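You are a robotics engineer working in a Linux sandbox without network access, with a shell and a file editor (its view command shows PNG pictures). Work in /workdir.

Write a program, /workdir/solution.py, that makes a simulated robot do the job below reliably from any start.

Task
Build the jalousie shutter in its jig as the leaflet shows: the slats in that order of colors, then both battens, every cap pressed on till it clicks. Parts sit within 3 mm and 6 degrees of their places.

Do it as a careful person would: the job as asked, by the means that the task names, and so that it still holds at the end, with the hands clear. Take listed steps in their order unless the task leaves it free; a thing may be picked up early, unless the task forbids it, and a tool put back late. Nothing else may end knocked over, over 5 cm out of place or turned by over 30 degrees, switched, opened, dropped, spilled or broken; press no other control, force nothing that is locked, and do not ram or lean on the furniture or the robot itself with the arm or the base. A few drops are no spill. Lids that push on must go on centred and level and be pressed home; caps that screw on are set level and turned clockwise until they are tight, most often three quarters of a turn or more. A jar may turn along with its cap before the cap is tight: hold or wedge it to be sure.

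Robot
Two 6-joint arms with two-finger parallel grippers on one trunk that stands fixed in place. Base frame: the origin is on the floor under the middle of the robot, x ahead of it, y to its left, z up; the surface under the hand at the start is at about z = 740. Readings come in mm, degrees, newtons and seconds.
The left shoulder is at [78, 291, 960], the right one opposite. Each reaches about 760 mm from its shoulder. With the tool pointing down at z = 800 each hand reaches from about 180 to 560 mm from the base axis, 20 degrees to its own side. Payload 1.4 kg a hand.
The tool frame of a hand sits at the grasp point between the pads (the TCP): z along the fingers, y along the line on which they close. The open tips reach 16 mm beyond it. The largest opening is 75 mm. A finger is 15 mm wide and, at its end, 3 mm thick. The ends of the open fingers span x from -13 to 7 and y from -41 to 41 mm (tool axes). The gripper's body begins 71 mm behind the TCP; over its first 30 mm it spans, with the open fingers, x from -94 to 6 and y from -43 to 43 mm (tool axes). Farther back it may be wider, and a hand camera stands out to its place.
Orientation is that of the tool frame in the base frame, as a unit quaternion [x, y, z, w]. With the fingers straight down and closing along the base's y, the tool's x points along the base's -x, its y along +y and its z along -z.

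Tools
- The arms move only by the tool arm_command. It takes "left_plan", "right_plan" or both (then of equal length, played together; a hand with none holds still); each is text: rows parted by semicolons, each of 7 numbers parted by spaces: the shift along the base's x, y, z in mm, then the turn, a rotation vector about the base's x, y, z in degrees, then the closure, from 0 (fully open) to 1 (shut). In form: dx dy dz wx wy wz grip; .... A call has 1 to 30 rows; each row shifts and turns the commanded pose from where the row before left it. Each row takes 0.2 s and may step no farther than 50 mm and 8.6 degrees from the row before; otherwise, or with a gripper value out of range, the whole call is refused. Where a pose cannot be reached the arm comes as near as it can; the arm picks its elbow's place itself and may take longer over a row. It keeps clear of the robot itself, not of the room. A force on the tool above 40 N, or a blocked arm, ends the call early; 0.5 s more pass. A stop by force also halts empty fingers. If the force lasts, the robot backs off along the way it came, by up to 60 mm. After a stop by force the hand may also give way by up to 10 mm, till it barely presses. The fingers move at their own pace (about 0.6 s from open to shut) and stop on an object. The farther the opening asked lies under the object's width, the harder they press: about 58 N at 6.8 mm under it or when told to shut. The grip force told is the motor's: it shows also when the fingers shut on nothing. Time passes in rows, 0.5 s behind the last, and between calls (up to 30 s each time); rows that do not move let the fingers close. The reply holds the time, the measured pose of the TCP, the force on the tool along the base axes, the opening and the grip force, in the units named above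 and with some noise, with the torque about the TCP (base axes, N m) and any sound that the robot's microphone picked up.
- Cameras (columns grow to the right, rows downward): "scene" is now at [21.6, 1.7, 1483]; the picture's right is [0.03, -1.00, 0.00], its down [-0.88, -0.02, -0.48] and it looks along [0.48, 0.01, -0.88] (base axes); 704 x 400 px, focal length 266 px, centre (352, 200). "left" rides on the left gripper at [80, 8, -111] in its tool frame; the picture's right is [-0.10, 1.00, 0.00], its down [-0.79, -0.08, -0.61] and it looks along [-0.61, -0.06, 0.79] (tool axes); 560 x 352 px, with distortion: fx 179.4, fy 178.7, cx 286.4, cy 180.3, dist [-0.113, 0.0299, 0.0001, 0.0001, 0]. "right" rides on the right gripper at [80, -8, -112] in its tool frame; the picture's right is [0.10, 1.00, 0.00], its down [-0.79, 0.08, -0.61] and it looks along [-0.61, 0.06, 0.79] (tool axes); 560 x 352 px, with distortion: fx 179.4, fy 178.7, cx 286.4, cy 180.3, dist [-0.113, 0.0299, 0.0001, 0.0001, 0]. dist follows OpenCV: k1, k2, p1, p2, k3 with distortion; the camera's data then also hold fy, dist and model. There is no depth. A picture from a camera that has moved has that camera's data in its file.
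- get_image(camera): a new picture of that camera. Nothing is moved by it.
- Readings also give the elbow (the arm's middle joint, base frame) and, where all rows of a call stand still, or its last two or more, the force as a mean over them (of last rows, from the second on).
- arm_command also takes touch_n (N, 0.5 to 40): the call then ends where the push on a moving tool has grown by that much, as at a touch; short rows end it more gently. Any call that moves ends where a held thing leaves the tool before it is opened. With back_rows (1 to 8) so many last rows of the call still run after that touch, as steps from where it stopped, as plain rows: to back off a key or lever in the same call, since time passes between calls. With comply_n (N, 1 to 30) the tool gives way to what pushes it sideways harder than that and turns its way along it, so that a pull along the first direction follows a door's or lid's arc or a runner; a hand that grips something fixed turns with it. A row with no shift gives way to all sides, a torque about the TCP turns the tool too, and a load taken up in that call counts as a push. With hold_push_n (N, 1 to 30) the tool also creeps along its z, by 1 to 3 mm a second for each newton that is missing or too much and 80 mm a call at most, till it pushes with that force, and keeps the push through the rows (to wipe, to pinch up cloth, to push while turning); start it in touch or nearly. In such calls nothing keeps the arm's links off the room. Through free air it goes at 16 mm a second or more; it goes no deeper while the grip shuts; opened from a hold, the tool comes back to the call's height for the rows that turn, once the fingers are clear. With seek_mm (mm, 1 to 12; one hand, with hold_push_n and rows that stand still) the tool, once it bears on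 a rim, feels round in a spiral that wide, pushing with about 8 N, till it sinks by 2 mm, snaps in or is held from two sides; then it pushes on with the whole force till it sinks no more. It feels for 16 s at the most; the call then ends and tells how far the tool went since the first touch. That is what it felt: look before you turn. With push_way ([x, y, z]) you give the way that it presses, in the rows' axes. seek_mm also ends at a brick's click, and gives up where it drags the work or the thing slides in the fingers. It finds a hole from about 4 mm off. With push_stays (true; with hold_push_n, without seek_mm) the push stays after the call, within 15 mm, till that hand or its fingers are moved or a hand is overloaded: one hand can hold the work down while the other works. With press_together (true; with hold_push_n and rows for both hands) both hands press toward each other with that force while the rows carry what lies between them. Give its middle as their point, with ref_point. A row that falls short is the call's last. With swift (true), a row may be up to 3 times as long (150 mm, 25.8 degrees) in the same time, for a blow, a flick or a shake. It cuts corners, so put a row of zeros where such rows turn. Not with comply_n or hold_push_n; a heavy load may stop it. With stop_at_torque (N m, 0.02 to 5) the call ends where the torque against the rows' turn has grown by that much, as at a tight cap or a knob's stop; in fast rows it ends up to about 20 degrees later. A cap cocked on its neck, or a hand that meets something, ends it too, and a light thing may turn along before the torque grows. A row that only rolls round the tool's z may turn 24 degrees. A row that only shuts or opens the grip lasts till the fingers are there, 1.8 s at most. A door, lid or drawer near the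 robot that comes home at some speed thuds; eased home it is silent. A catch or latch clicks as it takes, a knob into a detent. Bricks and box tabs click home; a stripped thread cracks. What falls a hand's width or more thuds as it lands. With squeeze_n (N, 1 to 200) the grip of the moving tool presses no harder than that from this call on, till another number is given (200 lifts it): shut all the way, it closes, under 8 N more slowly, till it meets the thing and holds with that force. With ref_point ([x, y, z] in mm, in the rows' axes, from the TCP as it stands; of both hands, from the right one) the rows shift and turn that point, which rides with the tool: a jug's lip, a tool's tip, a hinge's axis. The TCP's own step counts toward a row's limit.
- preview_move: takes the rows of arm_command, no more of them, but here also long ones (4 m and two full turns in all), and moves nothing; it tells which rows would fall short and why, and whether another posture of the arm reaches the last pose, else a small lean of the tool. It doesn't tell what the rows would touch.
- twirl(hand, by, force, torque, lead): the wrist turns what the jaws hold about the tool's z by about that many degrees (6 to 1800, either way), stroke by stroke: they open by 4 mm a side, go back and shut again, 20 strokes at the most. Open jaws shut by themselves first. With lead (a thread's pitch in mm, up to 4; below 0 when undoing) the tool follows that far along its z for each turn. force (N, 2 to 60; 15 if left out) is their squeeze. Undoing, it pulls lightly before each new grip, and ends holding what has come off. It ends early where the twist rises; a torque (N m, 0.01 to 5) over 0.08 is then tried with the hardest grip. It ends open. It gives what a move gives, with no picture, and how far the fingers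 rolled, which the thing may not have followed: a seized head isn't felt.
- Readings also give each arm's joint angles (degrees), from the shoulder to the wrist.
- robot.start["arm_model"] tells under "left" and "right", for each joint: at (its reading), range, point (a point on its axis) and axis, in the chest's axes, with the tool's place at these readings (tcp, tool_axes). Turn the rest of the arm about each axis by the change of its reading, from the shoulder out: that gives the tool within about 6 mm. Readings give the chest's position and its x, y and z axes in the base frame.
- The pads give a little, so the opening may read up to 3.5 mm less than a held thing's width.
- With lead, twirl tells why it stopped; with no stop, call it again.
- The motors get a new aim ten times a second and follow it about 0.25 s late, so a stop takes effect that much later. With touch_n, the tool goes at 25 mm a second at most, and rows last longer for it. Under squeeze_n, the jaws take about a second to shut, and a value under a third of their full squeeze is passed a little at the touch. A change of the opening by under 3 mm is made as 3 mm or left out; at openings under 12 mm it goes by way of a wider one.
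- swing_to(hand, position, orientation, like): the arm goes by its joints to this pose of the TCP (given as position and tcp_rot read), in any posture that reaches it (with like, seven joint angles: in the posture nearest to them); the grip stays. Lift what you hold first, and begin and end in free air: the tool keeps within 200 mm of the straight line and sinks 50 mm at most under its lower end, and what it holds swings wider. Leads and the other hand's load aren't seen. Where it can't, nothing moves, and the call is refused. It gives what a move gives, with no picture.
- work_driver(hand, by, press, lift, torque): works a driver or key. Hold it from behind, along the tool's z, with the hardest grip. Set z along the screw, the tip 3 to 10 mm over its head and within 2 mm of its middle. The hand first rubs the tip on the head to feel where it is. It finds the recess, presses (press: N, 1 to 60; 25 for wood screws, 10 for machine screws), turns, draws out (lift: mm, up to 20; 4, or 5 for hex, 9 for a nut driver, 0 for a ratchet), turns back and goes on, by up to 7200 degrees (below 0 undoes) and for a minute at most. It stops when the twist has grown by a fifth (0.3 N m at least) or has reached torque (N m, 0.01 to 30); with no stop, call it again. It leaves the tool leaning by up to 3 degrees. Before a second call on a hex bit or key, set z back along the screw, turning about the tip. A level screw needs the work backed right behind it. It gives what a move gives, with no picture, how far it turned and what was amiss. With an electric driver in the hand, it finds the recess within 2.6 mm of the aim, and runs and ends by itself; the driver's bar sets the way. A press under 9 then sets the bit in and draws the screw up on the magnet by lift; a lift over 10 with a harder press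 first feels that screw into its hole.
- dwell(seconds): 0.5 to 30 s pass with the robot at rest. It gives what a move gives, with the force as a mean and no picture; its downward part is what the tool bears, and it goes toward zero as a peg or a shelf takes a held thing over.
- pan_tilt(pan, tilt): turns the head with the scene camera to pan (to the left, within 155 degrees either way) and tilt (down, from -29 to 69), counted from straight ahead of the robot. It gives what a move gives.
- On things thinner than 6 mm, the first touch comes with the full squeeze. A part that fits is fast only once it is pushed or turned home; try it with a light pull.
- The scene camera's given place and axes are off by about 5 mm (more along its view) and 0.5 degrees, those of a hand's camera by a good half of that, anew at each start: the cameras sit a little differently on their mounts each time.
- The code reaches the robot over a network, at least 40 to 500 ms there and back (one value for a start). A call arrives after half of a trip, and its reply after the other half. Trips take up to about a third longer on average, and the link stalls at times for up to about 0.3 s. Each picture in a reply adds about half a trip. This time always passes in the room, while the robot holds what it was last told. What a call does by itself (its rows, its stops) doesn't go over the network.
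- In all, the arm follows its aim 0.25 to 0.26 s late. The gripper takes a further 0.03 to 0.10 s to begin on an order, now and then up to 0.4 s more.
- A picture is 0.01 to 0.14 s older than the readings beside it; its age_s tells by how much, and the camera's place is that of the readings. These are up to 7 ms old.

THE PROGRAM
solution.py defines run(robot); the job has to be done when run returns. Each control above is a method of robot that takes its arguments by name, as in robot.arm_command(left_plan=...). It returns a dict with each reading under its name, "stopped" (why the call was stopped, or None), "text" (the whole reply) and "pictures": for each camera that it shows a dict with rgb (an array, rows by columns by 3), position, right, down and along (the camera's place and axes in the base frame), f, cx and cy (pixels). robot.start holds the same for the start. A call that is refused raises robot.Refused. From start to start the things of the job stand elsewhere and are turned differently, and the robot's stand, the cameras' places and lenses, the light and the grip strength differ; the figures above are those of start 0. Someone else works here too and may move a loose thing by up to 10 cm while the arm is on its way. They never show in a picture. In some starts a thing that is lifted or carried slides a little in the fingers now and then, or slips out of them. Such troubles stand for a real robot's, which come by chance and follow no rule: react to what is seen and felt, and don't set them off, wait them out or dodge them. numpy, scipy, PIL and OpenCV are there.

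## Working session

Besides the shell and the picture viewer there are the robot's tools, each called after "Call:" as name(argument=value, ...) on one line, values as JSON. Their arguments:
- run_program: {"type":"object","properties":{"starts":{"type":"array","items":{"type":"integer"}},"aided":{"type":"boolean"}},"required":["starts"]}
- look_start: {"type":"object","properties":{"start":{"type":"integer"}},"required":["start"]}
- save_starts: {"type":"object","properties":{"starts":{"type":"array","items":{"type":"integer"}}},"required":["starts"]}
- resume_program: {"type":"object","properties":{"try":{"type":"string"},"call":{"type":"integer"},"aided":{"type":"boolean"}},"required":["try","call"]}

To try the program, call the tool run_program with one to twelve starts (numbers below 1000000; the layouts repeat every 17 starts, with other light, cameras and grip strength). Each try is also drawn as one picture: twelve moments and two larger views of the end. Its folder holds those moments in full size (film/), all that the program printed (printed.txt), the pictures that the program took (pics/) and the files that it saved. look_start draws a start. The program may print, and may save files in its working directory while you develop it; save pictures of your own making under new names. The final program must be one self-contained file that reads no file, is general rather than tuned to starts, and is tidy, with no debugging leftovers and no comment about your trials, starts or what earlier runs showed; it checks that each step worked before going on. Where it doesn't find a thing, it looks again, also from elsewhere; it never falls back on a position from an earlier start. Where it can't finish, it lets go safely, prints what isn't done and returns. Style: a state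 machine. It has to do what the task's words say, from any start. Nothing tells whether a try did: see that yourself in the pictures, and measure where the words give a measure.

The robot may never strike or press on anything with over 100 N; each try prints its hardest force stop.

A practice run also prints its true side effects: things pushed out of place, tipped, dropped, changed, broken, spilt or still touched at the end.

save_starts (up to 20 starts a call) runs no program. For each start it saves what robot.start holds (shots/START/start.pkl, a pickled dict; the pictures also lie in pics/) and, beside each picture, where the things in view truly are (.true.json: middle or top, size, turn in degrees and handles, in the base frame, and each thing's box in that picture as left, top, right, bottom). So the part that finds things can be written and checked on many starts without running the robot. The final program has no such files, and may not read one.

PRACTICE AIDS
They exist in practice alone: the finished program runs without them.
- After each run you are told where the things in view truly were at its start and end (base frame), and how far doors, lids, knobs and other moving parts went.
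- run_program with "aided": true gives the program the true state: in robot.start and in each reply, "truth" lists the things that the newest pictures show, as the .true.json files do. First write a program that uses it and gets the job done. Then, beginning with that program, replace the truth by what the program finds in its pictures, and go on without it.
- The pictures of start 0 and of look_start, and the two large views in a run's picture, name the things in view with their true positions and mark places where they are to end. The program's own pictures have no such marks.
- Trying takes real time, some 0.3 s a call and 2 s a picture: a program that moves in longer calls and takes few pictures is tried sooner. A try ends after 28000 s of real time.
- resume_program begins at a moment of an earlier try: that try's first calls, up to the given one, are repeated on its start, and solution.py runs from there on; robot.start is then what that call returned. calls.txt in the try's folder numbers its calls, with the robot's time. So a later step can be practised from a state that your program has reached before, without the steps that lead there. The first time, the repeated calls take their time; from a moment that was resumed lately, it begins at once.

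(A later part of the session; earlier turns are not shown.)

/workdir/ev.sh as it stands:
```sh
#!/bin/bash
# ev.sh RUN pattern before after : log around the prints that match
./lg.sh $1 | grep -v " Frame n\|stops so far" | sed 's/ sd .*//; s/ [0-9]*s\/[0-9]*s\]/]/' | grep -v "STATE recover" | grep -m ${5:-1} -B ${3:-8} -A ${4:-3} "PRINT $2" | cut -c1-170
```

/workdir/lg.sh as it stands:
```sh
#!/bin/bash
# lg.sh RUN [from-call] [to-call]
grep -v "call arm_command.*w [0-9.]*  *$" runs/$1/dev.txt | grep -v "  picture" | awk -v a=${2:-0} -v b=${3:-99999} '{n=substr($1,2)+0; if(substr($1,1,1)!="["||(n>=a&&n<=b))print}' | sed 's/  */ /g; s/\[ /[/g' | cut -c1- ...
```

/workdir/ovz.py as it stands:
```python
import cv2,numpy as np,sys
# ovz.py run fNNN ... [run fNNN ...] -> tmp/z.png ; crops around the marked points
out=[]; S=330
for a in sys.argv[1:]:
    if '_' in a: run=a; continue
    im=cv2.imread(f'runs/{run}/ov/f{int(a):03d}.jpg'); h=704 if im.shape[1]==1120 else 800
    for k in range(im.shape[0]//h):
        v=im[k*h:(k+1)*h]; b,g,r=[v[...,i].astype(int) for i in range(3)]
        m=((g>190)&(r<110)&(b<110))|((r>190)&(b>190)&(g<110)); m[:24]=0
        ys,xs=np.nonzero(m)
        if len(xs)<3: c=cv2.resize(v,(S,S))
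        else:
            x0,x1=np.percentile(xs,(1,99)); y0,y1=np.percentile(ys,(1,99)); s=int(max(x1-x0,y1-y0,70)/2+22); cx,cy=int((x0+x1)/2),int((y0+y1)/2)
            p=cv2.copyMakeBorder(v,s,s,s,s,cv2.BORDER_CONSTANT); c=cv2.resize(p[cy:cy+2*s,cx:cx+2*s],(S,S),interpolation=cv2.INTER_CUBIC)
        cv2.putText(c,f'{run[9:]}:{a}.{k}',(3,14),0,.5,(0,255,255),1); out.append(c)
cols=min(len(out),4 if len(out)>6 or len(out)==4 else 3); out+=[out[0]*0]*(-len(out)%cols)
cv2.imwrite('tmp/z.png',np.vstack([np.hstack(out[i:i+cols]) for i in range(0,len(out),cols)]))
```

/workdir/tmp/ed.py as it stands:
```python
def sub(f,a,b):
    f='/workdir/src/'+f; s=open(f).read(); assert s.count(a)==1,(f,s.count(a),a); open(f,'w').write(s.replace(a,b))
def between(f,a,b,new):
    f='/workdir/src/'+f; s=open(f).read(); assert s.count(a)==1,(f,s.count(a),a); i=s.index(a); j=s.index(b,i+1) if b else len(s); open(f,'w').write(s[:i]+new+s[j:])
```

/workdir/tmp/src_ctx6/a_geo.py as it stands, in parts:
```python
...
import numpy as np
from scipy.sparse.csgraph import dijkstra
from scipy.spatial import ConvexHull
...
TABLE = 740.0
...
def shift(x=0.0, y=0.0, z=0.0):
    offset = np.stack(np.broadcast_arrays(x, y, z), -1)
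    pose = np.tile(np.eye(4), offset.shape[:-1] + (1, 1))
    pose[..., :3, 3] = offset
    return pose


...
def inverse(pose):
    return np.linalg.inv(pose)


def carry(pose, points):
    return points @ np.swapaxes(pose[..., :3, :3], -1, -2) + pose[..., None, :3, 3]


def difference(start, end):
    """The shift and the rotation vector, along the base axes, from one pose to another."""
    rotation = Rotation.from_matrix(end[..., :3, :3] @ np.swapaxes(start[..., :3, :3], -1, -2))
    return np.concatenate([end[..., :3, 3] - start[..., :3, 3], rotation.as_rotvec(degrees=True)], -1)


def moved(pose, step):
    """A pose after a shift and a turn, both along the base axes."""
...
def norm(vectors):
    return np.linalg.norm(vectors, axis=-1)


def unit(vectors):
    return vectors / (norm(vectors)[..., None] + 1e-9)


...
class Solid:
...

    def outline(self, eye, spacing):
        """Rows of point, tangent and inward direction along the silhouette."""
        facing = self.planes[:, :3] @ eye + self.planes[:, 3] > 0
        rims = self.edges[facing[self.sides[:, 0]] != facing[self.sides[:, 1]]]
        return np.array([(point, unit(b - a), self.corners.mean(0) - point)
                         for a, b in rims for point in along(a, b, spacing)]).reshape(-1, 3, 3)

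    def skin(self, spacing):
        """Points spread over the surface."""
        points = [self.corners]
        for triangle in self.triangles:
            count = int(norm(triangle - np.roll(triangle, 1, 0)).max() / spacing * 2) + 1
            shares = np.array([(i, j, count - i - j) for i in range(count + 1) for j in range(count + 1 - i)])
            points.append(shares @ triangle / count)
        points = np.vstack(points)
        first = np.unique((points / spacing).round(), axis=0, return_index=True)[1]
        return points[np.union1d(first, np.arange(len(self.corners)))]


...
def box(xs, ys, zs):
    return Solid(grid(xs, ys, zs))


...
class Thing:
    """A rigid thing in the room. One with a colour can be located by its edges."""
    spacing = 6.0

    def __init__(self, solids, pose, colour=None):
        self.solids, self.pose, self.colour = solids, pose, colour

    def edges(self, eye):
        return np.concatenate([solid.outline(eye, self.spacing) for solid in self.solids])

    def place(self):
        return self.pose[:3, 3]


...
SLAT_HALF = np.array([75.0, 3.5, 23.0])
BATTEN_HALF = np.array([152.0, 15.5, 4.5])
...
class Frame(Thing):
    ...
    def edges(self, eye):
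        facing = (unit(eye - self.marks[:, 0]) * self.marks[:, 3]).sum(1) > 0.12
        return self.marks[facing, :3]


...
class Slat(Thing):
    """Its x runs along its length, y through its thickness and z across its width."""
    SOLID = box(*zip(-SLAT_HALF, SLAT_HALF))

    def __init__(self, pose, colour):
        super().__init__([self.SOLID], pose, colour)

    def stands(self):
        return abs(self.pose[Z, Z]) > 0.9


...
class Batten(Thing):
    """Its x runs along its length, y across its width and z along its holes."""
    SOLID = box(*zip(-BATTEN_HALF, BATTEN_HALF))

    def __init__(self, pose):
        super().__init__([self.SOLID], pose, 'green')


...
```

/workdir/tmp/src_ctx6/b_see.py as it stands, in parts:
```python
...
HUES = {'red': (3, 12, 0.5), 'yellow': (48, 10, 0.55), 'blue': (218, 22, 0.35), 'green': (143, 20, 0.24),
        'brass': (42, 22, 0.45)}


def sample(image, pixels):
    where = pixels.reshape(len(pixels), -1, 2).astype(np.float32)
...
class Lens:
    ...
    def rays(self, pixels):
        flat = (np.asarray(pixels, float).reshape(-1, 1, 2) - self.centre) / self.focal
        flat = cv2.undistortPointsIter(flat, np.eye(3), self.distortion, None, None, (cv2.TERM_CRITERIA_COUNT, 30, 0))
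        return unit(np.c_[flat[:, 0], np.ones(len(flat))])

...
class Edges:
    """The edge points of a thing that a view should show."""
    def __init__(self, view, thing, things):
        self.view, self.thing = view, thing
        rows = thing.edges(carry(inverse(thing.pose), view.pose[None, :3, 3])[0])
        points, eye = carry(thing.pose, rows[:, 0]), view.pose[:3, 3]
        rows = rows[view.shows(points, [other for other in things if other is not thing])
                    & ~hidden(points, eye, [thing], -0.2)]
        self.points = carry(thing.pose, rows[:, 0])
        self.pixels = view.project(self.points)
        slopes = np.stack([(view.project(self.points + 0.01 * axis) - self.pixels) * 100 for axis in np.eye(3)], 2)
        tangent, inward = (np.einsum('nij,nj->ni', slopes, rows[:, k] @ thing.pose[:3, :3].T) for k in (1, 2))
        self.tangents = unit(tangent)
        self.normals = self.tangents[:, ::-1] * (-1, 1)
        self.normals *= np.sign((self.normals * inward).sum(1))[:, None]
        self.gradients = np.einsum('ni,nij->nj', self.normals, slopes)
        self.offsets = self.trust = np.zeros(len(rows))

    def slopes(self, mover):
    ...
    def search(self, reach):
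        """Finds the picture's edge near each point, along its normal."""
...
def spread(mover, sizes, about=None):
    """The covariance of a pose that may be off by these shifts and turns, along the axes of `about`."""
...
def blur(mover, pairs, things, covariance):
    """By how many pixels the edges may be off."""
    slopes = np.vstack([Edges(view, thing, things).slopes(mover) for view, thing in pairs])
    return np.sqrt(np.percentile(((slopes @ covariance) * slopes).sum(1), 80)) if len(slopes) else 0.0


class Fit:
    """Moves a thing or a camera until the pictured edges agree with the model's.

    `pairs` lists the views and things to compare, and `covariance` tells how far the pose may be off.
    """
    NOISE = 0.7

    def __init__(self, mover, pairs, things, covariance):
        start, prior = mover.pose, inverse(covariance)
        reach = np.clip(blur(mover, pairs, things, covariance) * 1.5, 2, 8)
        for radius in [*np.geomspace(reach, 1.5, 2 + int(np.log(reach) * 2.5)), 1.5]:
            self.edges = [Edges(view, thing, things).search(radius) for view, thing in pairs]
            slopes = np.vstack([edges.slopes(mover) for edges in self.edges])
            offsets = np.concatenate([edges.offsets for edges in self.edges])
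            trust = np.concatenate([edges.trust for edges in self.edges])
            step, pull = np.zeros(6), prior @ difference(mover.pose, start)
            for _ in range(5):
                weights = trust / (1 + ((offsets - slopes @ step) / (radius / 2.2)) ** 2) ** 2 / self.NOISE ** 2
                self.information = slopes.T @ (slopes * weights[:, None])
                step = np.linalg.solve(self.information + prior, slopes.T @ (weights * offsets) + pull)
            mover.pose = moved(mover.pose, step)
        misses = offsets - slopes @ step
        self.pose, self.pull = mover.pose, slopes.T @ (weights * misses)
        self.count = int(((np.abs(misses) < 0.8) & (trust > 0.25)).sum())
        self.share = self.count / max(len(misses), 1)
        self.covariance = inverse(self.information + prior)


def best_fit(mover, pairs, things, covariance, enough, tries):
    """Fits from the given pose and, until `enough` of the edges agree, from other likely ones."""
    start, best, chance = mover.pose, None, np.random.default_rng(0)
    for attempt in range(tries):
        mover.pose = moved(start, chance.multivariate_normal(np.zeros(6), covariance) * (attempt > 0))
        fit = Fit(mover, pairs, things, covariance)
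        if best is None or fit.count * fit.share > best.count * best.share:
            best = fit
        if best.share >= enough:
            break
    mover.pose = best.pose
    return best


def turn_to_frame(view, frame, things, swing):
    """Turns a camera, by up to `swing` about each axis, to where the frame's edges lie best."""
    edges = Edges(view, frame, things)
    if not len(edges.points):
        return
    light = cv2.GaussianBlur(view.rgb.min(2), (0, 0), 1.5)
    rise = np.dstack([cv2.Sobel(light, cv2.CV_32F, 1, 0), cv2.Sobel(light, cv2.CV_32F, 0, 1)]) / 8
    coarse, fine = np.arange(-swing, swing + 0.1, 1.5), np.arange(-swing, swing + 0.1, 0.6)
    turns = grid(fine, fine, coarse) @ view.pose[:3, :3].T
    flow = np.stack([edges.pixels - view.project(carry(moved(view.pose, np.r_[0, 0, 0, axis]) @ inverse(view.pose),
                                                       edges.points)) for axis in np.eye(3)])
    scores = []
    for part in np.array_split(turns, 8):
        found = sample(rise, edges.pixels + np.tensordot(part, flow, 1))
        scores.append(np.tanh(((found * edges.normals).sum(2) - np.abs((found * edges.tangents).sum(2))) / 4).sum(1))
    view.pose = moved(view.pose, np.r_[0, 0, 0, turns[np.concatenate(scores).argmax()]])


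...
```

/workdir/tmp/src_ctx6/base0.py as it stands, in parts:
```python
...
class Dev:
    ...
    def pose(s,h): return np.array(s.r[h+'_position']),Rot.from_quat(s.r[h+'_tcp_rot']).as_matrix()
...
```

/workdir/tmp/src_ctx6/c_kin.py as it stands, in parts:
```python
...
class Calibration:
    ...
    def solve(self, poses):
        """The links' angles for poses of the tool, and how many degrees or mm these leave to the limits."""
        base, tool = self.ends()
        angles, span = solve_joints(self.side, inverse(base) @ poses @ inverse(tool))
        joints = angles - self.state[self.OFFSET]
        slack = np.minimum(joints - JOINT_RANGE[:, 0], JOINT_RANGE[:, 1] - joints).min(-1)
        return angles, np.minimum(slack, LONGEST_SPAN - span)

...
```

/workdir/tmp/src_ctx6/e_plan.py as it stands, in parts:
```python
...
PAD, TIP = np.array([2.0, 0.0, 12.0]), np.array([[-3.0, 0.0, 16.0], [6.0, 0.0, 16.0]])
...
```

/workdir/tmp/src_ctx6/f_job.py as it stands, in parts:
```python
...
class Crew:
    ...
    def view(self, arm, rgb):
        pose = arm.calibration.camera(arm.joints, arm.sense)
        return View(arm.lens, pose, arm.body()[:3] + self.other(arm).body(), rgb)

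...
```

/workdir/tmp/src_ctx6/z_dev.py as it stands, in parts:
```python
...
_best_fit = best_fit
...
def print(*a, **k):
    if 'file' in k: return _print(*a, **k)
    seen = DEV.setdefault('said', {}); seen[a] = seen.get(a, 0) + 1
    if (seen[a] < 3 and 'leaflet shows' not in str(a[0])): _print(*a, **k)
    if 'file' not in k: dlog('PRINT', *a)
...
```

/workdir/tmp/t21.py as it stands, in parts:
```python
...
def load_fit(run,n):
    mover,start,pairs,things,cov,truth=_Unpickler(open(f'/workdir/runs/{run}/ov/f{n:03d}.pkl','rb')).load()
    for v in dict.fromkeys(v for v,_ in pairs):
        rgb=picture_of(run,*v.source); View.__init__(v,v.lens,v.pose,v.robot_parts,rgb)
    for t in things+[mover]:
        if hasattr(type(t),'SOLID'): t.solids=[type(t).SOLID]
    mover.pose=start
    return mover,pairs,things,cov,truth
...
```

```bash
cd /workdir; ./ev.sh 016_start4 "align: the part is not seen" 14 0; ./ev.sh 016_start4 "present: the part is not seen" 7 0;  ./ev.sh 016_start6 "align: the part is not seen" 7 0; ./ev.sh 016_start12 "align: the part is not seen" 7 0; ./lg.sh 016_start1 255 258 | head -8
```

```text
[87] settled left [-0.81 -0.6 0.16 0.09 0.15 0.15] q [-38. 28. 124. 12. 43. -66.]
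[89] line end left [0.74 1.21 2.41 -0.04 0.04 -0.13]
[89] STATE carry slat 2 left
[89] STATE present slat 2 left
[93] f049 Slat n=61 share=0.57 [(29, 58), (31, 49)] moved [3.45 -0.35 0.15 0.65 1.24 0.23]
[93] locate True [1.9 -101.5 88.2] truth err [-2.1 -0.5 -0.8] in berth axes [1.91 -2.96 78.18 0.28 1.35 -0.8 ]
[93] STATE align slat 2 left
[95] settled left [0.32 -0.07 0.23 -0.17 -0.14 0.12] q [40. 62. 60. 23. 141. 10.]
[97] f051 Slat n=52 share=0.51 [(19, 54), (33, 47)] moved [1.39 0.15 -0.78 0.21 -0.5 -0.61]
[97] locate False [-0.1 -86.9 70.9] truth err [-1.1 0.1 -0.1] in berth axes [-0.11 -0.97 55.56 -0.21 -0.12 0.02]
[97] f052 Slat n=53 share=0.51 [(19, 54), (34, 49)] moved [1.31 0.56 -0.97 -0.34 -0.2 -0.23]
[97] locate False [-0.1 -86.9 70.9] truth err [-1.1 0.1 -0.1] in berth axes [-0.11 -0.97 55.56 -0.21 -0.12 0.02]
[97] f053 Slat n=53 share=0.51 [(19, 54), (34, 49)] moved [1.31 0.56 -0.97 -0.35 -0.19 -0.22]
[97] locate False [-0.1 -86.9 70.9] truth err [-1.1 0.1 -0.1] in berth axes [-0.11 -0.97 55.56 -0.21 -0.12 0.02]
[97] PRINT align: the part is not seen in the hand
[207] STATE present slat 4 left
[211] f124 Slat n=56 share=0.51 [(27, 60), (27, 50)] moved [-2.5 -0.73 1.23 0.02 1.88 0.78]
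[211] locate False [1.1 -30.2 89.8] truth err [1.1 0.8 -1.2] in berth axes [1.13 -2.67 79.84 -0.45 -0.14 -0.37]
[211] f125 Slat n=60 share=0.54 [(31, 60), (28, 52)] moved [-2.56 -0.5 1.26 -0.13 1.89 0.98]
[211] locate False [1.1 -30.2 89.8] truth err [1.1 0.8 -1.2] in berth axes [1.13 -2.67 79.84 -0.45 -0.14 -0.37]
[211] f126 Slat n=58 share=0.52 [(51, 62), (7, 49)] moved [-1.72 1.79 0.63 6.1 -0. -0.19]
[211] locate False [1.1 -30.2 89.8] truth err [1.1 0.8 -1.2] in berth axes [1.13 -2.67 79.84 -0.45 -0.14 -0.37]
[211] PRINT present: the part is not seen in the hand
[241] settled left [0.68 -0.39 0.91 -0.05 -0.07 0.11] q [45. 61. 63. 19. 142. 11.]
[243] f099 Slat n=52 share=0.53 [(22, 52), (30, 47)] moved [0.47 -0.37 -0.01 0.34 -0.03 -0.2 ]
[243] locate False [0.9 20.9 72. ] truth err [-0.1 -0.1 -0. ] in berth axes [0.9 -0.57 56.63 -0.29 -0.09 0.18]
[243] f100 Slat n=52 share=0.53 [(21, 52), (30, 47)] moved [0.48 -0.28 -0.11 0.23 -0.02 -0.17]
[243] locate False [0.9 20.9 72. ] truth err [-0.1 -0.1 -0. ] in berth axes [0.9 -0.57 56.63 -0.29 -0.09 0.18]
[243] f101 Slat n=52 share=0.53 [(22, 52), (30, 47)] moved [0.28 0.14 -0.12 -0.32 0.09 0.14]
[243] locate False [0.9 20.9 72. ] truth err [-0.1 -0.1 -0. ] in berth axes [0.9 -0.57 56.63 -0.29 -0.09 0.18]
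[243] PRINT align: the part is not seen in the hand
[215] settled left [0.66 -0.14 0.17 -0.03 0.09 0.1 ] q [42. 60. 60. 34. 140. 14.]
[217] f101 Slat n=54 share=0.53 [(18, 50), (35, 51)] moved [0.97 0.56 -0.59 -0.19 0.34 0.38]
[217] locate False [0.5 21.7 71.3] truth err [-0.5 0.7 -0.7] in berth axes [0.54 -0.29 55.59 -0.23 0.11 0.05]
[217] f102 Slat n=54 share=0.53 [(18, 50), (36, 51)] moved [0.98 0.47 -0.45 -0.23 0.31 0.36]
[217] locate False [0.5 21.7 71.3] truth err [-0.5 0.7 -0.7] in berth axes [0.54 -0.29 55.59 -0.23 0.11 0.05]
[217] f103 Slat n=55 share=0.54 [(18, 50), (37, 51)] moved [1. 0.66 -0.53 -0.39 0.42 0.53]
[217] locate False [0.5 21.7 71.3] truth err [-0.5 0.7 -0.7] in berth axes [0.54 -0.29 55.59 -0.23 0.11 0.05]
[217] PRINT align: the part is not seen in the hand
[256 552s/561s] f122 Frame n=237 share=0.99 [(237, 239)] moved [1.92 0.6 -3.65 -0.01 -0.04 0.06] sd [2.14 2.81 2.37 0.18 0.17 0.12]
[256 552s/563s] stock gr[84, -313, 5] gr[75, -226, 5] br[-7, -397, 7] br[-102, -414, 7] br[67, -395, 7] br[-49, -429, 7]
[256 552s/563s] STATE choose the far batten left
[256 552s/564s] chose right [624. -125. 744.] pad [40. 0. 2.] z [0.64 0. -0.77] cost [8.74]
[256 552s/564s] STATE pick the far batten right
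[258 561s/572s] f123 Frame n=29 share=0.91 [(6, 6), (25, 26)] moved [0.03 0.2 0.21 0.04 -0.03 0.02] sd [0.35 0.63 0.4 0.11 0.12 0.09]
[258 561s/572s] f124 Batten n=45 share=0.71 [(45, 63)] moved [-4.65 -0.3 -0.64 -0.16 -0.12 0.34] sd [1.99 0.2 0.51 0.3 0.29 0.17]
[258 561s/572s] locate True [62.9 -315.1 3.9] truth err [-22.1 -1.1 -0.1]
```

```bash
cd /workdir; python3 ovz.py 016_start4 51 016_start6 99 016_start12 101 016_start9 157 016_start1 124
```

```text
(no output)
```

View /workdir/tmp/z.png

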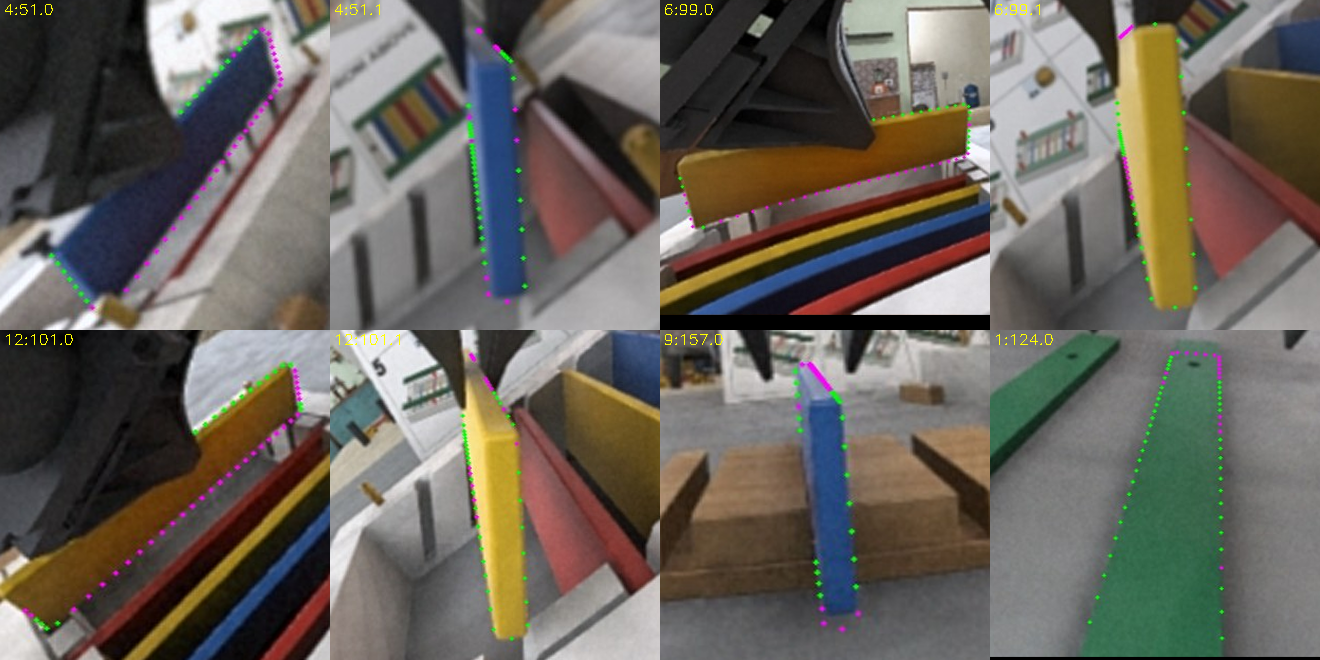

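```bash
cd /workdir; cat tmp/ed.py; cat > tmp/e1.py <<'EOF'
exec(open('tmp/ed.py').read())
between('src/a_geo.py', '    def outline(self, eye, spacing):', '    def skin(self, spacing):', '''    def outline(self, eye, spacing, rounding):
        """Rows of point, tangent and inward direction along the silhouette, evenly spread as the eye sees them."""
        facing = self.planes[:, :3] @ eye + self.planes[:, 3] > 0
        on_rim, rows = facing[self.sides[:, 0]] != facing[self.sides[:, 1]], []
        for (a, b), faces in zip(self.edges[on_rim], self.planes[self.sides[on_rim], :3].sum(1)):
            outward = unit(np.cross(a - eye, b - a))
            outward *= np.sign(outward @ faces)
            count = max(1, round(norm(b - a) / spacing), round(norm(unit(a - eye) - unit(b - eye)) / 0.03))
            odds = (np.arange(count) + 0.5) * norm(a - eye) / ((count - np.arange(count) - 0.5) * norm(b - eye))
            points = a + np.outer(odds / (1 + odds), b - a) + rounding * (outward - faces)
            rows += [(point, unit(b - a), -outward) for point in points]
        return np.reshape(rows, (-1, 3, 3))

''')
sub('src/a_geo.py', '    spacing = 6.0\n', '    spacing, rounding = 6.0, 0.0\n')
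sub('src/a_geo.py', 'solid.outline(eye, self.spacing)', 'solid.outline(eye, self.spacing, self.rounding)')
sub('src/b_see.py', '[thing], -0.2)]', '[thing], -0.2 - 0.3 * thing.rounding)]')
sub('src/b_see.py', '''        self.offsets = self.trust = np.zeros(len(rows))
''', '''        self.tolerances = np.hypot(NOISE, ROUGHNESS * norm(self.gradients))
        self.offsets = self.trust = np.zeros(len(rows))
''')
sub('src/b_see.py', '''        'brass': (42, 22, 0.45)}
''', '''        'brass': (42, 22, 0.45)}
# How far an edge is off in a picture (pixels) and in the model (mm), and how much a whole outline swells (pixels).
NOISE, ROUGHNESS, FRINGE = 0.7, 0.3, 0.4
''')
between('src/b_see.py', '    NOISE = 0.7\n', 'def best_fit(', '''
    def __init__(self, mover, pairs, things, covariance):
        start, prior = mover.pose, block_diag(inverse(covariance), np.eye(len(pairs)) / FRINGE ** 2)
        reach = np.clip(blur(mover, pairs, things, covariance) * 1.5, 2, 8)
        for radius in [*np.geomspace(reach, 1.5, 2 + int(np.log(reach) * 2.5)), 1.5]:
            self.edges = [Edges(view, thing, things).search(radius) for view, thing in pairs]
            offsets, trust, tolerances = (np.concatenate([getattr(edges, name) for edges in self.edges])
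                                          for name in ('offsets', 'trust', 'tolerances'))
            fringes = np.eye(len(pairs)).repeat([len(edges.points) for edges in self.edges], 0)
            slopes = np.c_[np.vstack([edges.slopes(mover) for edges in self.edges]), fringes] / tolerances[:, None]
            misses = offsets = offsets / tolerances
            pull = prior[:, :6] @ difference(mover.pose, start)
            for _ in range(5):
                weights = trust / (1 + (1.5 * misses / radius) ** 2) ** 2
                normal = slopes.T @ (slopes * weights[:, None]) + prior
                step = np.linalg.solve(normal, slopes.T @ (weights * offsets) + pull)
                misses = offsets - slopes @ step
            mover.pose = moved(mover.pose, step[:6])
        self.pose, self.covariance = mover.pose, inverse(normal)[:6, :6]
        self.information, self.pull = inverse(self.covariance) - prior[:6, :6], slopes[:, :6].T @ (weights * misses)
        self.count = int(((np.abs(misses) < 1.15) & (trust > 0.25)).sum())
        self.share = self.count / max(len(misses), 1)


''')
sub('src/a_geo.py', 'from scipy.sparse.csgraph', 'from scipy.linalg import block_diag\nfrom scipy.sparse.csgraph')
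sub('src/b_see.py', '''        flat = (np.asarray(pixels, float).reshape(-1, 1, 2) - self.centre) / self.focal
''', '''        if not len(pixels):
            return np.zeros((0, 3))
        flat = (np.asarray(pixels, float).reshape(-1, 1, 2) - self.centre) / self.focal
''')
EOF
python3 tmp/e1.py
cat > tmp/t40.py <<'EOF'
# collect first-tier part fits of the runs, refit with variants
import sys; args=sys.argv[1:]; sys.argv=sys.argv[:1]
__name__='x'; exec(open('t21.py').read())
import functools
picture_of=functools.lru_cache(4)(picture_of)
def cases(run,kinds,states):
    st=None; last=None; F=None
    for l in open(f'/workdir/runs/{run}/dev.txt'):
        m=re.search(r'STATE (\w+)',l)
        if m: st=m[1]
        m=re.search(r'^\[(\d+) .* f(\d+) (Slat|Batten|Cap) n=(\d+) share=([\d.]+)',l)
        if m and m[3] in kinds and st in states and m[1]!=last:
            last=m[1]; yield int(m[2]),st,float(m[5])
def truth_err(mover,things,truth):
    F=[np.r_[t['centre'][:2],TABLE] for t in truth if t['name']=='shutter frame']
    key={Slat:'slat',Batten:'batten',Cap:'cap'}[type(mover)]
    c=[np.array(t['centre'])-F[0] for t in truth if t['name'].endswith(key)] if F else []
    if not c: return np.full(3,np.nan)
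    rel=carry(inverse(things[0].pose),mover.place()[None])[0]
    return min((rel-x for x in c),key=norm)
EOF
cat > tmp/t41.py <<'EOF'
exec(open('t40.py').read())
kind=args[0]; K=globals()[kind]
variants=eval(args[1]); res=[]; old=[]
for run in args[2:]:
    for n,st,share in list(cases(run,[kind],['present','align','hand_over','insert']))[::(3 if kind=='Slat' else 1)]:
        mover,pairs,things,cov,truth=load_fit(run,n); start=mover.pose; row=[]
        for K.rounding,ROUGHNESS,FRINGE in variants:
            mover.pose=start; fit=_best_fit(mover,pairs,things,cov,.8,2)
            row.append(np.r_[fit.share,truth_err(mover,things,truth)])
        res.append(row); old.append(share)
res=np.array(res); print(len(res),'old share',np.percentile(old,(5,20,50)))
for v,r in zip(variants,res.transpose(1,0,2)):
    print(v,'share',np.percentile(r[:,0],(5,20,50)),'err rms',np.sqrt(np.nanmean(np.minimum(r[:,1:]**2,9),0)))
EOF
cd tmp; V="[(0,0,.01),(0,.3,.4),(.5,.3,.4),(1,.3,.4),(1.5,.3,.4),(1,.3,.01),(1,.5,.4)]"; R="016_start1 016_start2 016_start4 016_start6 016_start12 016_start3"; (time python3 t41.py Slat "$V" $R) 2>&1 | grep -v "^$\|user\|sys" > o1.txt & (python3 t41.py Batten "$V" $R > o2.txt 2>&1); wait; cat o1.txt o2.txt
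```

```text
def sub(f,a,b):
    f='/workdir/src/'+f; s=open(f).read(); assert s.count(a)==1,(f,s.count(a),a); open(f,'w').write(s.replace(a,b))
def between(f,a,b,new):
    f='/workdir/src/'+f; s=open(f).read(); assert s.count(a)==1,(f,s.count(a),a); i=s.index(a); j=s.index(b,i+1) if b else len(s); open(f,'w').write(s[:i]+new+s[j:])
54 old share [0.53 0.61 0.73]
(0, 0, 0.01) share [0.52 0.59 0.7 ] err rms [1.04 0.73 1.04]
(0, 0.3, 0.4) share [0.52 0.59 0.7 ] err rms [1.04 0.73 1.04]
(0.5, 0.3, 0.4) share [0.52 0.59 0.7 ] err rms [1.04 0.73 1.04]
(1, 0.3, 0.4) share [0.52 0.59 0.7 ] err rms [1.04 0.73 1.04]
(1.5, 0.3, 0.4) share [0.52 0.59 0.7 ] err rms [1.04 0.73 1.04]
(1, 0.3, 0.01) share [0.52 0.59 0.7 ] err rms [1.04 0.73 1.04]
(1, 0.5, 0.4) share [0.52 0.59 0.7 ] err rms [1.04 0.73 1.04]
real	0m38.595s
106 old share [0.37 0.63 0.76]
(0, 0, 0.01) share [0.35 0.61 0.73] err rms [1.2  1.55 0.76]
(0, 0.3, 0.4) share [0.35 0.61 0.73] err rms [1.2  1.55 0.76]
(0.5, 0.3, 0.4) share [0.35 0.61 0.73] err rms [1.2  1.55 0.76]
(1, 0.3, 0.4) share [0.35 0.61 0.73] err rms [1.2  1.55 0.76]
(1.5, 0.3, 0.4) share [0.35 0.61 0.73] err rms [1.2  1.55 0.76]
(1, 0.3, 0.01) share [0.35 0.61 0.73] err rms [1.2  1.55 0.76]
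(1, 0.5, 0.4) share [0.35 0.61 0.73] err rms [1.2  1.55 0.76]Traceback (most recent call last):
  File "/workdir/tmp/e1.py", line 2, in <module>
    between('src/a_geo.py', '    def outline(self, eye, spacing):', '    def skin(self, spacing):', '''    def outline(self, eye, spacing, rounding):
    ~~~~~~~^^^^^^^^^^^^^^^^^^^^^^^^^^^^^^^^^^^^^^^^^^^^^^^^^^^^^^^^^^^^^^^^^^^^^^^^^^^^^^^^^^^^^^^^^^^^^^^^^^^^^^^^^^^^^^^^^^^^^^^^^^^^^^^^^^^^^^^^^^
            """Rows of point, tangent and inward direction along the silhouette, evenly spread as the eye sees them."""
            ^^^^^^^^^^^^^^^^^^^^^^^^^^^^^^^^^^^^^^^^^^^^^^^^^^^^^^^^^^^^^^^^^^^^^^^^^^^^^^^^^^^^^^^^^^^^^^^^^^^^^^^^^^^
    ...<10 lines>...
    
    
    ''')
    ^^^^
  File "<string>", line 4, in between
FileNotFoundError: [Errno 2] No such file or directory: '/workdir/src/src/a_geo.py'
```

```bash
cd /workdir; sed -i "s#'src/#'#g" tmp/e1.py; python3 tmp/e1.py; cd tmp; V="[(0,0,.01),(0,.3,.4),(.5,.3,.4),(1,.3,.4),(1.5,.3,.4),(1,.3,.01),(1,.5,.4)]"; R="016_start1 016_start2 016_start4 016_start6 016_start12 016_start3"; (time python3 t41.py Slat "$V" $R) 2>&1 | grep -v "^$\|user\|sys" > o1.txt & (python3 t41.py Batten "$V" $R > o2.txt 2>&1); wait; cat o1.txt o2.txt
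```

```text
54 old share [0.53 0.61 0.73]
(0, 0, 0.01) share [0.55 0.61 0.7 ] err rms [1.02 0.74 1.03]
(0, 0.3, 0.4) share [0.65 0.71 0.79] err rms [0.83 0.68 0.86]
(0.5, 0.3, 0.4) share [0.66 0.72 0.81] err rms [0.78 0.67 0.84]
(1, 0.3, 0.4) share [0.64 0.73 0.82] err rms [0.83 0.66 0.81]
(1.5, 0.3, 0.4) share [0.66 0.71 0.83] err rms [0.77 0.6  0.8 ]
(1, 0.3, 0.01) share [0.6  0.69 0.8 ] err rms [0.88 0.68 0.93]
(1, 0.5, 0.4) share [0.67 0.74 0.84] err rms [0.76 0.69 0.8 ]
real	0m38.134s
106 old share [0.37 0.63 0.76]
(0, 0, 0.01) share [0.54 0.66 0.75] err rms [1.1  1.59 0.73]
(0, 0.3, 0.4) share [0.56 0.71 0.79] err rms [1.1  1.53 0.79]
(0.5, 0.3, 0.4) share [0.55 0.71 0.8 ] err rms [1.08 1.47 0.73]
(1, 0.3, 0.4) share [0.56 0.7  0.79] err rms [1.06 1.41 0.74]
(1.5, 0.3, 0.4) share [0.55 0.7  0.79] err rms [1.06 1.38 0.77]
(1, 0.3, 0.01) share [0.55 0.69 0.78] err rms [1.02 1.38 0.7 ]
(1, 0.5, 0.4) share [0.57 0.71 0.8 ] err rms [1.04 1.42 0.73]
```

```bash
cd /workdir; python3 - <<'EOF'
exec(open('tmp/ed.py').read())
sub('a_geo.py', "    SOLID = box(*zip(-SLAT_HALF, SLAT_HALF))\n", "    SOLID, rounding = box(*zip(-SLAT_HALF, SLAT_HALF)), 1.0\n")
sub('a_geo.py', "    SOLID = box(*zip(-BATTEN_HALF, BATTEN_HALF))\n", "    SOLID, rounding = box(*zip(-BATTEN_HALF, BATTEN_HALF)), 1.0\n")
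sub('b_see.py', "0.7, 0.3, 0.4", "0.7, 0.4, 0.4")
EOF
cat > tmp/t42.py <<'EOF'
exec(open('t40.py').read())
kind=args[0]
for run in args[2:]:
    log=open(f'/workdir/runs/{run}/dev.txt').read()
    for n,st,share in cases(run,[kind],args[1].split(',')):
        mover,pairs,things,cov,truth=load_fit(run,n); start=mover.pose
        fit=_best_fit(mover,pairs,things,cov,.8,2)
        nxt=re.search(r'f%03d (?:.*\n)*?.*(STATE (?:check|survey|align|press|insert)|PRINT .*)'%n,log)
        print(run[4:],n,st,'%.2f %.2f'%(share,fit.share),truth_err(mover,things,truth).round(1),'sd',np.sqrt(np.diag(fit.covariance))[:3].round(1),[(len(e.points),int(norm(e.view.pose[:3,3]-mover.place()))) for e in fit.edges])
EOF
cd tmp; python3 t42.py Batten align 016_start1 016_start2 016_start4 016_start6 016_start12 016_start3 016_start7 016_start9 | sed 's/  */ /g'
```

```text
start1 149 align 0.74 0.71 [ 0.5 4.9 -0.2] sd [0.1 0.9 0.2] [(105, 268), (53, 116)]
start1 151 align 0.76 0.76 [1. 3.4 1. ] sd [0.1 0.8 0.2] [(104, 268), (53, 117)]
start1 153 align 0.78 0.80 [0.8 0.1 0.4] sd [0.1 0.6 0.2] [(105, 267), (53, 120)]
start1 168 align 0.73 0.80 [ 0.1 0.2 -0.5] sd [0.3 0.2 0.1] [(109, 231), (109, 177)]
start1 170 align 0.67 0.74 [ 0.1 -0.3 0.3] sd [0.3 0.2 0.2] [(109, 230), (109, 177)]
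start1 172 align 0.62 0.73 [ 0.5 -0.2 0. ] sd [0.3 0.2 0.2] [(109, 230), (108, 177)]
start2 202 align 0.78 0.89 [0.1 1.3 0.4] sd [0.3 0.4 0.1] [(103, 281), (66, 188)]
start2 204 align 0.68 0.85 [ 0.2 1. -0.1] sd [0.2 0.3 0.1] [(104, 279), (143, 188)]
start2 206 align 0.63 0.80 [-0.7 2.5 -0.3] sd [0.2 0.6 0.1] [(104, 279), (142, 190)]
start2 227 align 0.75 0.88 [ 0.6 -0.4 0.3] sd [0.3 0.2 0.1] [(108, 209), (127, 194)]
start4 187 align 0.66 0.79 [ 0.5 2.1 -0.1] sd [0.4 0.7 0.2] [(113, 269), (69, 218)]
start4 196 align 0.80 0.87 [ 0. 1.9 -0.6] sd [0.4 0.9 0.1] [(104, 175), (78, 233)]
start4 198 align 0.81 0.88 [-0.3 0.9 -0.8] sd [0.4 0.8 0.1] [(105, 174), (79, 232)]
start4 200 align 0.81 0.89 [ 0.1 0.3 -0.4] sd [0.4 0.8 0.1] [(104, 174), (77, 231)]
start4 223 align 0.77 0.77 [-0.4 -6.6 -1. ] sd [0.1 1. 0.1] [(112, 222), (51, 106)]
start4 225 align 0.68 0.64 [-0.2 -7.3 -0.9] sd [0.1 1. 0.2] [(111, 221), (51, 107)]
start4 227 align 0.60 0.65 [ 0.1 -8.7 -1.8] sd [0.1 1. 0.1] [(111, 222), (51, 108)]
start4 236 align 0.62 0.57 [ 0.5 -6.3 -0.3] sd [0.1 1. 0.3] [(106, 279), (51, 106)]
start4 241 align 0.71 0.68 [ 0.8 0.8 -0.6] sd [0.1 0.4 0.2] [(109, 263), (52, 99)]
start6 149 align 0.70 0.79 [-1. 1. 0.3] sd [0.6 0.4 0.1] [(100, 201), (81, 161)]
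start6 150 align 0.68 0.82 [-0.8 0.7 -0.1] sd [0.6 0.4 0.1] [(101, 200), (82, 161)]
start6 153 align 0.79 0.79 [-1.1 1.1 -0.1] sd [0.6 0.3 0.2] [(98, 212), (80, 161)]
start6 154 align 0.79 0.80 [0. 0.4 0.3] sd [0.6 0.3 0.2] [(95, 212), (81, 161)]
start6 155 align 0.81 0.85 [0.1 0.3 0.4] sd [0.6 0.3 0.2] [(93, 210), (81, 161)]
start6 173 align 0.83 0.81 [ 1.3 0.6 -0.2] sd [0.1 0.5 0.1] [(112, 227), (60, 151)]
start12 142 align 0.82 0.81 [-0.1 -0.4 -0.6] sd [0.2 0.2 0.1] [(97, 233), (134, 184)]
start12 147 align 0.70 0.76 [ 0.2 -0.2 0.5] sd [0.1 0.2 0.1] [(99, 209), (137, 184)]
start12 149 align 0.61 0.75 [-0.1 0.1 0.3] sd [0.1 0.2 0.1] [(100, 206), (136, 183)]
start12 158 align 0.72 0.80 [ 0.1 -0.2 -0.5] sd [0.2 0.2 0.1] [(105, 248), (137, 184)]
start12 160 align 0.76 0.81 [0.4 0. 0. ] sd [0.2 0.2 0.1] [(105, 248), (137, 184)]
start12 182 align 0.83 0.87 [0.5 0.4 0.2] sd [0.1 0.5 0.1] [(111, 241), (62, 153)]
start12 184 align 0.77 0.77 [ 0.6 -0.5 -0.2] sd [0.1 0.6 0.2] [(111, 242), (61, 153)]
start12 186 align 0.85 0.87 [-0.4 0.7 0. ] sd [0.1 0.5 0.1] [(111, 241), (62, 153)]
start3 131 align 0.68 0.73 [0.9 1.4 0. ] sd [0.3 0.7 0.2] [(110, 335), (52, 218)]
start3 133 align 0.69 0.75 [ 1.3 2.4 -0.4] sd [0.4 0.7 0.2] [(110, 336), (67, 217)]
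start3 153 align 0.77 0.86 [-0.1 -0.2 -0.1] sd [0.3 0.2 0.1] [(108, 237), (131, 186)]
start7 149 align 0.93 0.97 [-0.3 -0. 0.2] sd [0.3 0.4 0.1] [(108, 204), (61, 225)]
start7 151 align 0.88 0.96 [-0.1 -0. -0.5] sd [0.2 0.4 0.1] [(108, 202), (59, 225)]
start7 184 align 0.76 0.85 [-0.1 -0.2 -0.3] sd [0.3 0.2 0.1] [(108, 239), (135, 183)]
start9 249 align 0.91 0.92 [ 0.5 -0.2 -0.4] sd [0.3 0.7 0.2] [(110, 385), (67, 213)]
start9 288 align 0.77 0.80 [1.5 4.3 0.2] sd [0.3 0.9 0.2] [(102, 186), (98, 170)]
start9 290 align 0.74 0.85 [0.6 0.5 0.6] sd [0.3 0.5 0.2] [(101, 186), (90, 166)]
```

```bash
cd /workdir; python3 ovz.py 016_start4 223 236 016_start1 149 016_start9 288
```

```text
(no output)
```

View /workdir/tmp/z.png

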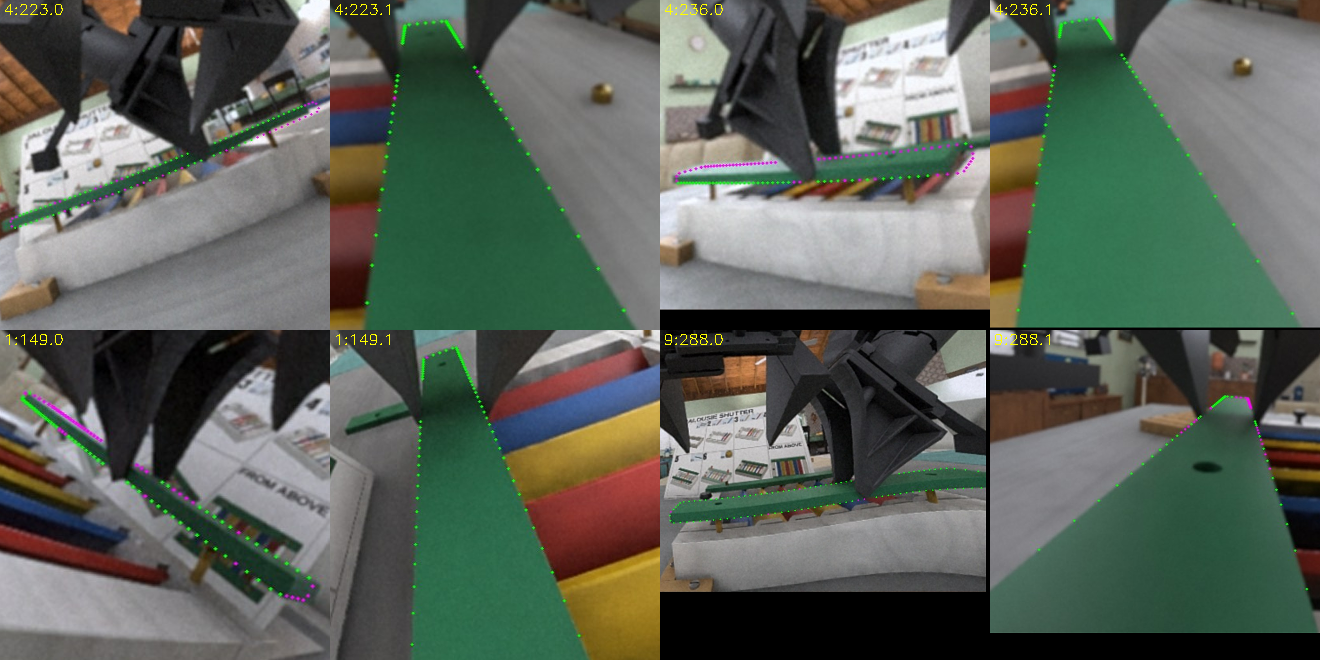

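```bash
cd /workdir; cat > tmp/e2.py <<'EOF'
exec(open('tmp/ed.py').read())
between('b_see.py', 'class Fit:', 'def turn_to_frame(', '''class Fit:
    """Moves a thing or a camera until the pictured edges agree with the model's.

    `pairs` lists the views and things to compare, and `covariance` tells how far the pose may be off.
    `share` is the part of the edges that agree; `merit` also heeds the direction that has the least support.
    """

    def __init__(self, mover, pairs, things, covariance, guess=np.zeros(6)):
        start, prior = mover.pose, block_diag(inverse(covariance), np.eye(len(pairs)) / FRINGE ** 2)
        mover.pose = moved(start, guess)
        reach = np.clip(blur(mover, pairs, things, covariance) * 1.5, 2, 8)
        for radius in [*np.geomspace(reach, 1.5, 2 + int(np.log(reach) * 2.5)), 1.5]:
            self.edges = [Edges(view, thing, things).search(radius) for view, thing in pairs]
            offsets, trust, tolerances = (np.concatenate([getattr(edges, name) for edges in self.edges])
                                          for name in ('offsets', 'trust', 'tolerances'))
            fringes = np.eye(len(pairs)).repeat([len(edges.points) for edges in self.edges], 0)
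            slopes = np.c_[np.vstack([edges.slopes(mover) for edges in self.edges]), fringes] / tolerances[:, None]
            misses = offsets = offsets / tolerances
            pull = prior[:, :6] @ difference(mover.pose, start)
            for _ in range(5):
                weights = trust / (1 + (1.5 * misses / radius) ** 2) ** 2
                normal = slopes.T @ (slopes * weights[:, None]) + prior
                step = np.linalg.solve(normal, slopes.T @ (weights * offsets) + pull)
                misses = offsets - slopes @ step
            mover.pose = moved(mover.pose, step[:6])
        self.pose, self.covariance = mover.pose, inverse(normal)[:6, :6]
        self.information, self.pull = inverse(self.covariance) - prior[:6, :6], slopes[:, :6].T @ (weights * misses)
        agree = (np.abs(misses) < 1.15) & (trust > 0.25)
        self.count, self.share = int(agree.sum()), agree.sum() / max(len(agree), 1)
        support = eigvalsh(slopes[agree].T @ slopes[agree] + prior / 20, slopes.T @ slopes + prior / 20)
        self.merit = (2 * self.share + support[0]) / 3


def best_fit(mover, pairs, things, covariance, enough, tries):
    """Fits from the given pose and, until a fit has `enough` merit, from other likely ones."""
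    start, best, chance = mover.pose, None, np.random.default_rng(0)
    for attempt in range(tries):
        mover.pose = start
        fit = Fit(mover, pairs, things, covariance, chance.multivariate_normal(np.zeros(6), covariance) * (attempt > 0))
        if best is None or fit.count * fit.merit ** 2 > best.count * best.merit ** 2:
            best = fit
        if best.merit >= enough:
            break
    mover.pose = best.pose
    return best


''')
sub('a_geo.py', 'import block_diag', 'import block_diag, eigvalsh')
EOF
python3 tmp/e2.py
cat > tmp/t43.py <<'EOF'
exec(open('t40.py').read())
kind=args[0]
for run in args[2:]:
    for n,st,share in list(cases(run,[kind],args[1].split(',')))[::(4 if kind=='Slat' else 1)]:
        mover,pairs,things,cov,truth=load_fit(run,n); start=mover.pose
        pad=(pairs[0][0].robot_parts[5] if st=='hand_over' else pairs[-1][0].robot_parts[2]).pose@shift(*PAD)
        out=[]
        for c,tries in ((cov,6),(cov+spread(mover,(6,.1,6,3,9,3),pad),12),(cov+spread(mover,(12,.1,12,6,18,6),pad),20)):
            mover.pose=start; fit=_best_fit(mover,pairs,things,c,.8,tries)
            out+=[fit.share,fit.merit,fit.count,*truth_err(mover,things,truth)]
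        print(run[4:],n,st,*np.round(out,2),flush=True)
EOF
cd tmp; (python3 t43.py Batten present,align,hand_over 016_start1 016_start2 016_start4 > o1.txt 2>&1) & (python3 t43.py Batten present,align,hand_over 016_start6 016_start12 016_start3 016_start9  > o2.txt 2>&1; python3 t43.py Slat present,align,hand_over 016_start4 016_start6 016_start9 > o3.txt 2>&1); wait
cat > t44.py <<'EOF'
import numpy as np,sys
np.set_printoptions(suppress=True,precision=2,linewidth=200)
for files in (['o1.txt','o2.txt'],['o3.txt']):
  L=[l.split() for f in files for l in open(f)]
  A=np.array([[float(x) for x in l[3:]] for l in L]).reshape(-1,3,6); ok=np.isfinite(A[:,0,3]); A=A[ok]; L=[l for l,o in zip(L,ok) if o]
  E=np.linalg.norm(A[:,:,3:],axis=2)
  print(len(A),'merit',np.percentile(A[:,0,1],(5,20,50,80)))
  for k in range(3): print('tier',k,np.percentile(E[:,k],(50,80,90,95,100)))
  for margin in (0,.03,.06,.1,.15):
    b=np.zeros(len(A),int)
    for k in (1,2):
        cur=A[np.arange(len(A)),b]; b=np.where((A[:,k,1]>cur[:,1]+margin)&(cur[:,1]<.8),k,b)
    e=E[np.arange(len(A)),b]; print(margin,np.percentile(e,(50,80,90,95,100)),(b>0).sum())
    if margin==.06:
        for l,a,x,bb in zip(L,A,e,b):
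            if x>3.5: print('   ',l[:3],bb,a[:,1],np.linalg.norm(a[:,3:],axis=1))
EOF
python3 t44.py
```

```text
96 merit [0.39 0.51 0.61 0.74]
tier 0 [ 1.09  3.72  6.85  8.12 10.18]
tier 1 [ 1.01  1.91  4.13  7.09 12.54]
tier 2 [1.03 1.75 3.39 6.48 9.86]
0 [ 0.99  2.03  4.13  7.5  12.54] 55
0.03 [ 1.02  1.97  3.98  7.37 12.54] 33
0.06 [ 1.02  1.97  5.36  7.37 10.16] 22
    ['start1', '142', 'hand_over'] 0 [0.66 0.65 0.64] [6.39 3.75 1.49]
    ['start1', '147', 'present'] 0 [0.55 0.6  0.58] [ 5.18 12.54  1.3 ]
    ['start2', '153', 'hand_over'] 0 [0.56 0.59 0.56] [5.79 4.4  5.11]
    ['start2', '155', 'hand_over'] 0 [0.4  0.39 0.4 ] [7.14 4.89 6.2 ]
    ['start2', '159', 'hand_over'] 0 [0.35 0.39 0.4 ] [5.54 0.69 0.8 ]
    ['start4', '182', 'hand_over'] 1 [0.53 0.74 0.75] [2.3  6.76 7.31]
    ['start4', '216', 'hand_over'] 1 [0.66 0.76 0.78] [9.77 9.58 9.21]
    ['start4', '218', 'hand_over'] 0 [0.7  0.76 0.73] [10.16  8.99  7.42]
    ['start4', '225', 'align'] 0 [0.43 0.45 0.47] [8.61 9.08 1.61]
    ['start3', '124', 'hand_over'] 1 [0.63 0.81 0.85] [0.82 8.05 8.82]
    ['start3', '126', 'hand_over'] 2 [0.59 0.75 0.88] [0.74 6.35 9.86]
    ['start9', '244', 'hand_over'] 1 [0.52 0.78 0.75] [5.35 3.79 3.74]
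    ['start9', '286', 'present'] 0 [0.57 0.58 0.58] [3.77 4.08 4.14]
0.1 [ 1.06  2.12  5.66  7.85 10.16] 18
0.15 [ 1.08  3.6   6.37  7.85 10.18] 8
25 merit [0.36 0.55 0.62 0.7 ]
tier 0 [ 1.25  2.54  7.89 19.01 44.85]
tier 1 [ 0.95  2.5  10.46 11.2  40.09]
tier 2 [ 1.08  3.47 14.05 21.13 50.96]
0 [ 1.08  2.56 13.9  21.13 40.09] 14
0.03 [ 1.08  2.45 13.9  21.13 40.09] 9
0.06 [ 1.08  2.45 10.09 20.24 44.85] 5
    ['start9', '115', 'hand_over'] 0 [0.19 0.25 0.25] [44.85 40.09 50.96]
    ['start9', '127', 'hand_over'] 2 [0.35 0.43 0.63] [21.67 11.06 22.5 ]
    ['start9', '207', 'hand_over'] 0 [0.39 0.41 0.44] [ 8.37  9.56 15.67]
    ['start9', '217', 'hand_over'] 1 [0.4  0.91 0.91] [ 1.97 11.23 11.62]
0.1 [ 1.08  2.45 10.09 20.24 44.85] 4
0.15 [ 1.25  2.54 10.09 20.24 44.85] 3
```

```bash
cd /workdir/tmp; python3 t42.py Cap align 016_start1 016_start2 016_start4 016_start6 016_start12 016_start3 016_start7 016_start9 | sed 's/  */ /g' > o1.txt; wc -l o1.txt; awk 'NR%3==0' o1.txt | cut -c1-110
```

```text
39 o1.txt
start1 202 align 0.33 0.33 [-0.3 -0.1 -0.4] sd [0.8 0.5 0.5] [(15, 256), (18, 146)]
start2 251 align 0.76 0.90 [-3.4 0.2 0.8] sd [0.5 0.3 0.3] [(17, 301), (22, 135)]
start2 269 align 0.72 0.79 [ 0.1 -0.1 0.5] sd [0.3 0.4 0.4] [(18, 239), (21, 147)]
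start4 284 align 0.74 0.64 [-0.1 -0.7 0.7] sd [0.6 0.3 0.4] [(19, 284), (20, 143)]
start4 293 align 0.68 0.78 [ 0.1 -0.5 0.7] sd [0.5 0.3 0.4] [(17, 259), (19, 144)]
start4 326 align 0.53 0.55 [ 4.5 5.4 -0.1] sd [0.7 0.9 0.4] [(13, 465), (20, 148)]
start4 346 align 0.51 0.47 [ 2.3 0.8 -1.3] sd [0.7 0.5 0.6] [(22, 231), (14, 149)]
start6 196 align 0.93 0.93 [0.4 0.1 0.5] sd [0.4 0.3 0.3] [(20, 232), (21, 141)]
start12 209 align 0.98 0.98 [-0.4 0.2 -0.3] sd [0.3 0.3 0.3] [(24, 255), (20, 145)]
start12 231 align 0.69 0.66 [ 0.8 -0.4 1. ] sd [0.5 0.6 0.4] [(17, 235), (18, 149)]
start7 204 align 0.80 0.77 [ 0.6 -0.6 0.6] sd [0.4 0.3 0.3] [(19, 268), (20, 142)]
start7 226 align 0.95 0.97 [-0.4 -0.8 0.1] sd [0.4 0.3 0.3] [(17, 206), (20, 138)]
start9 309 align 0.78 0.74 [0.2 0.7 0.1] sd [0.4 0.3 0.3] [(24, 273), (26, 136)]
```

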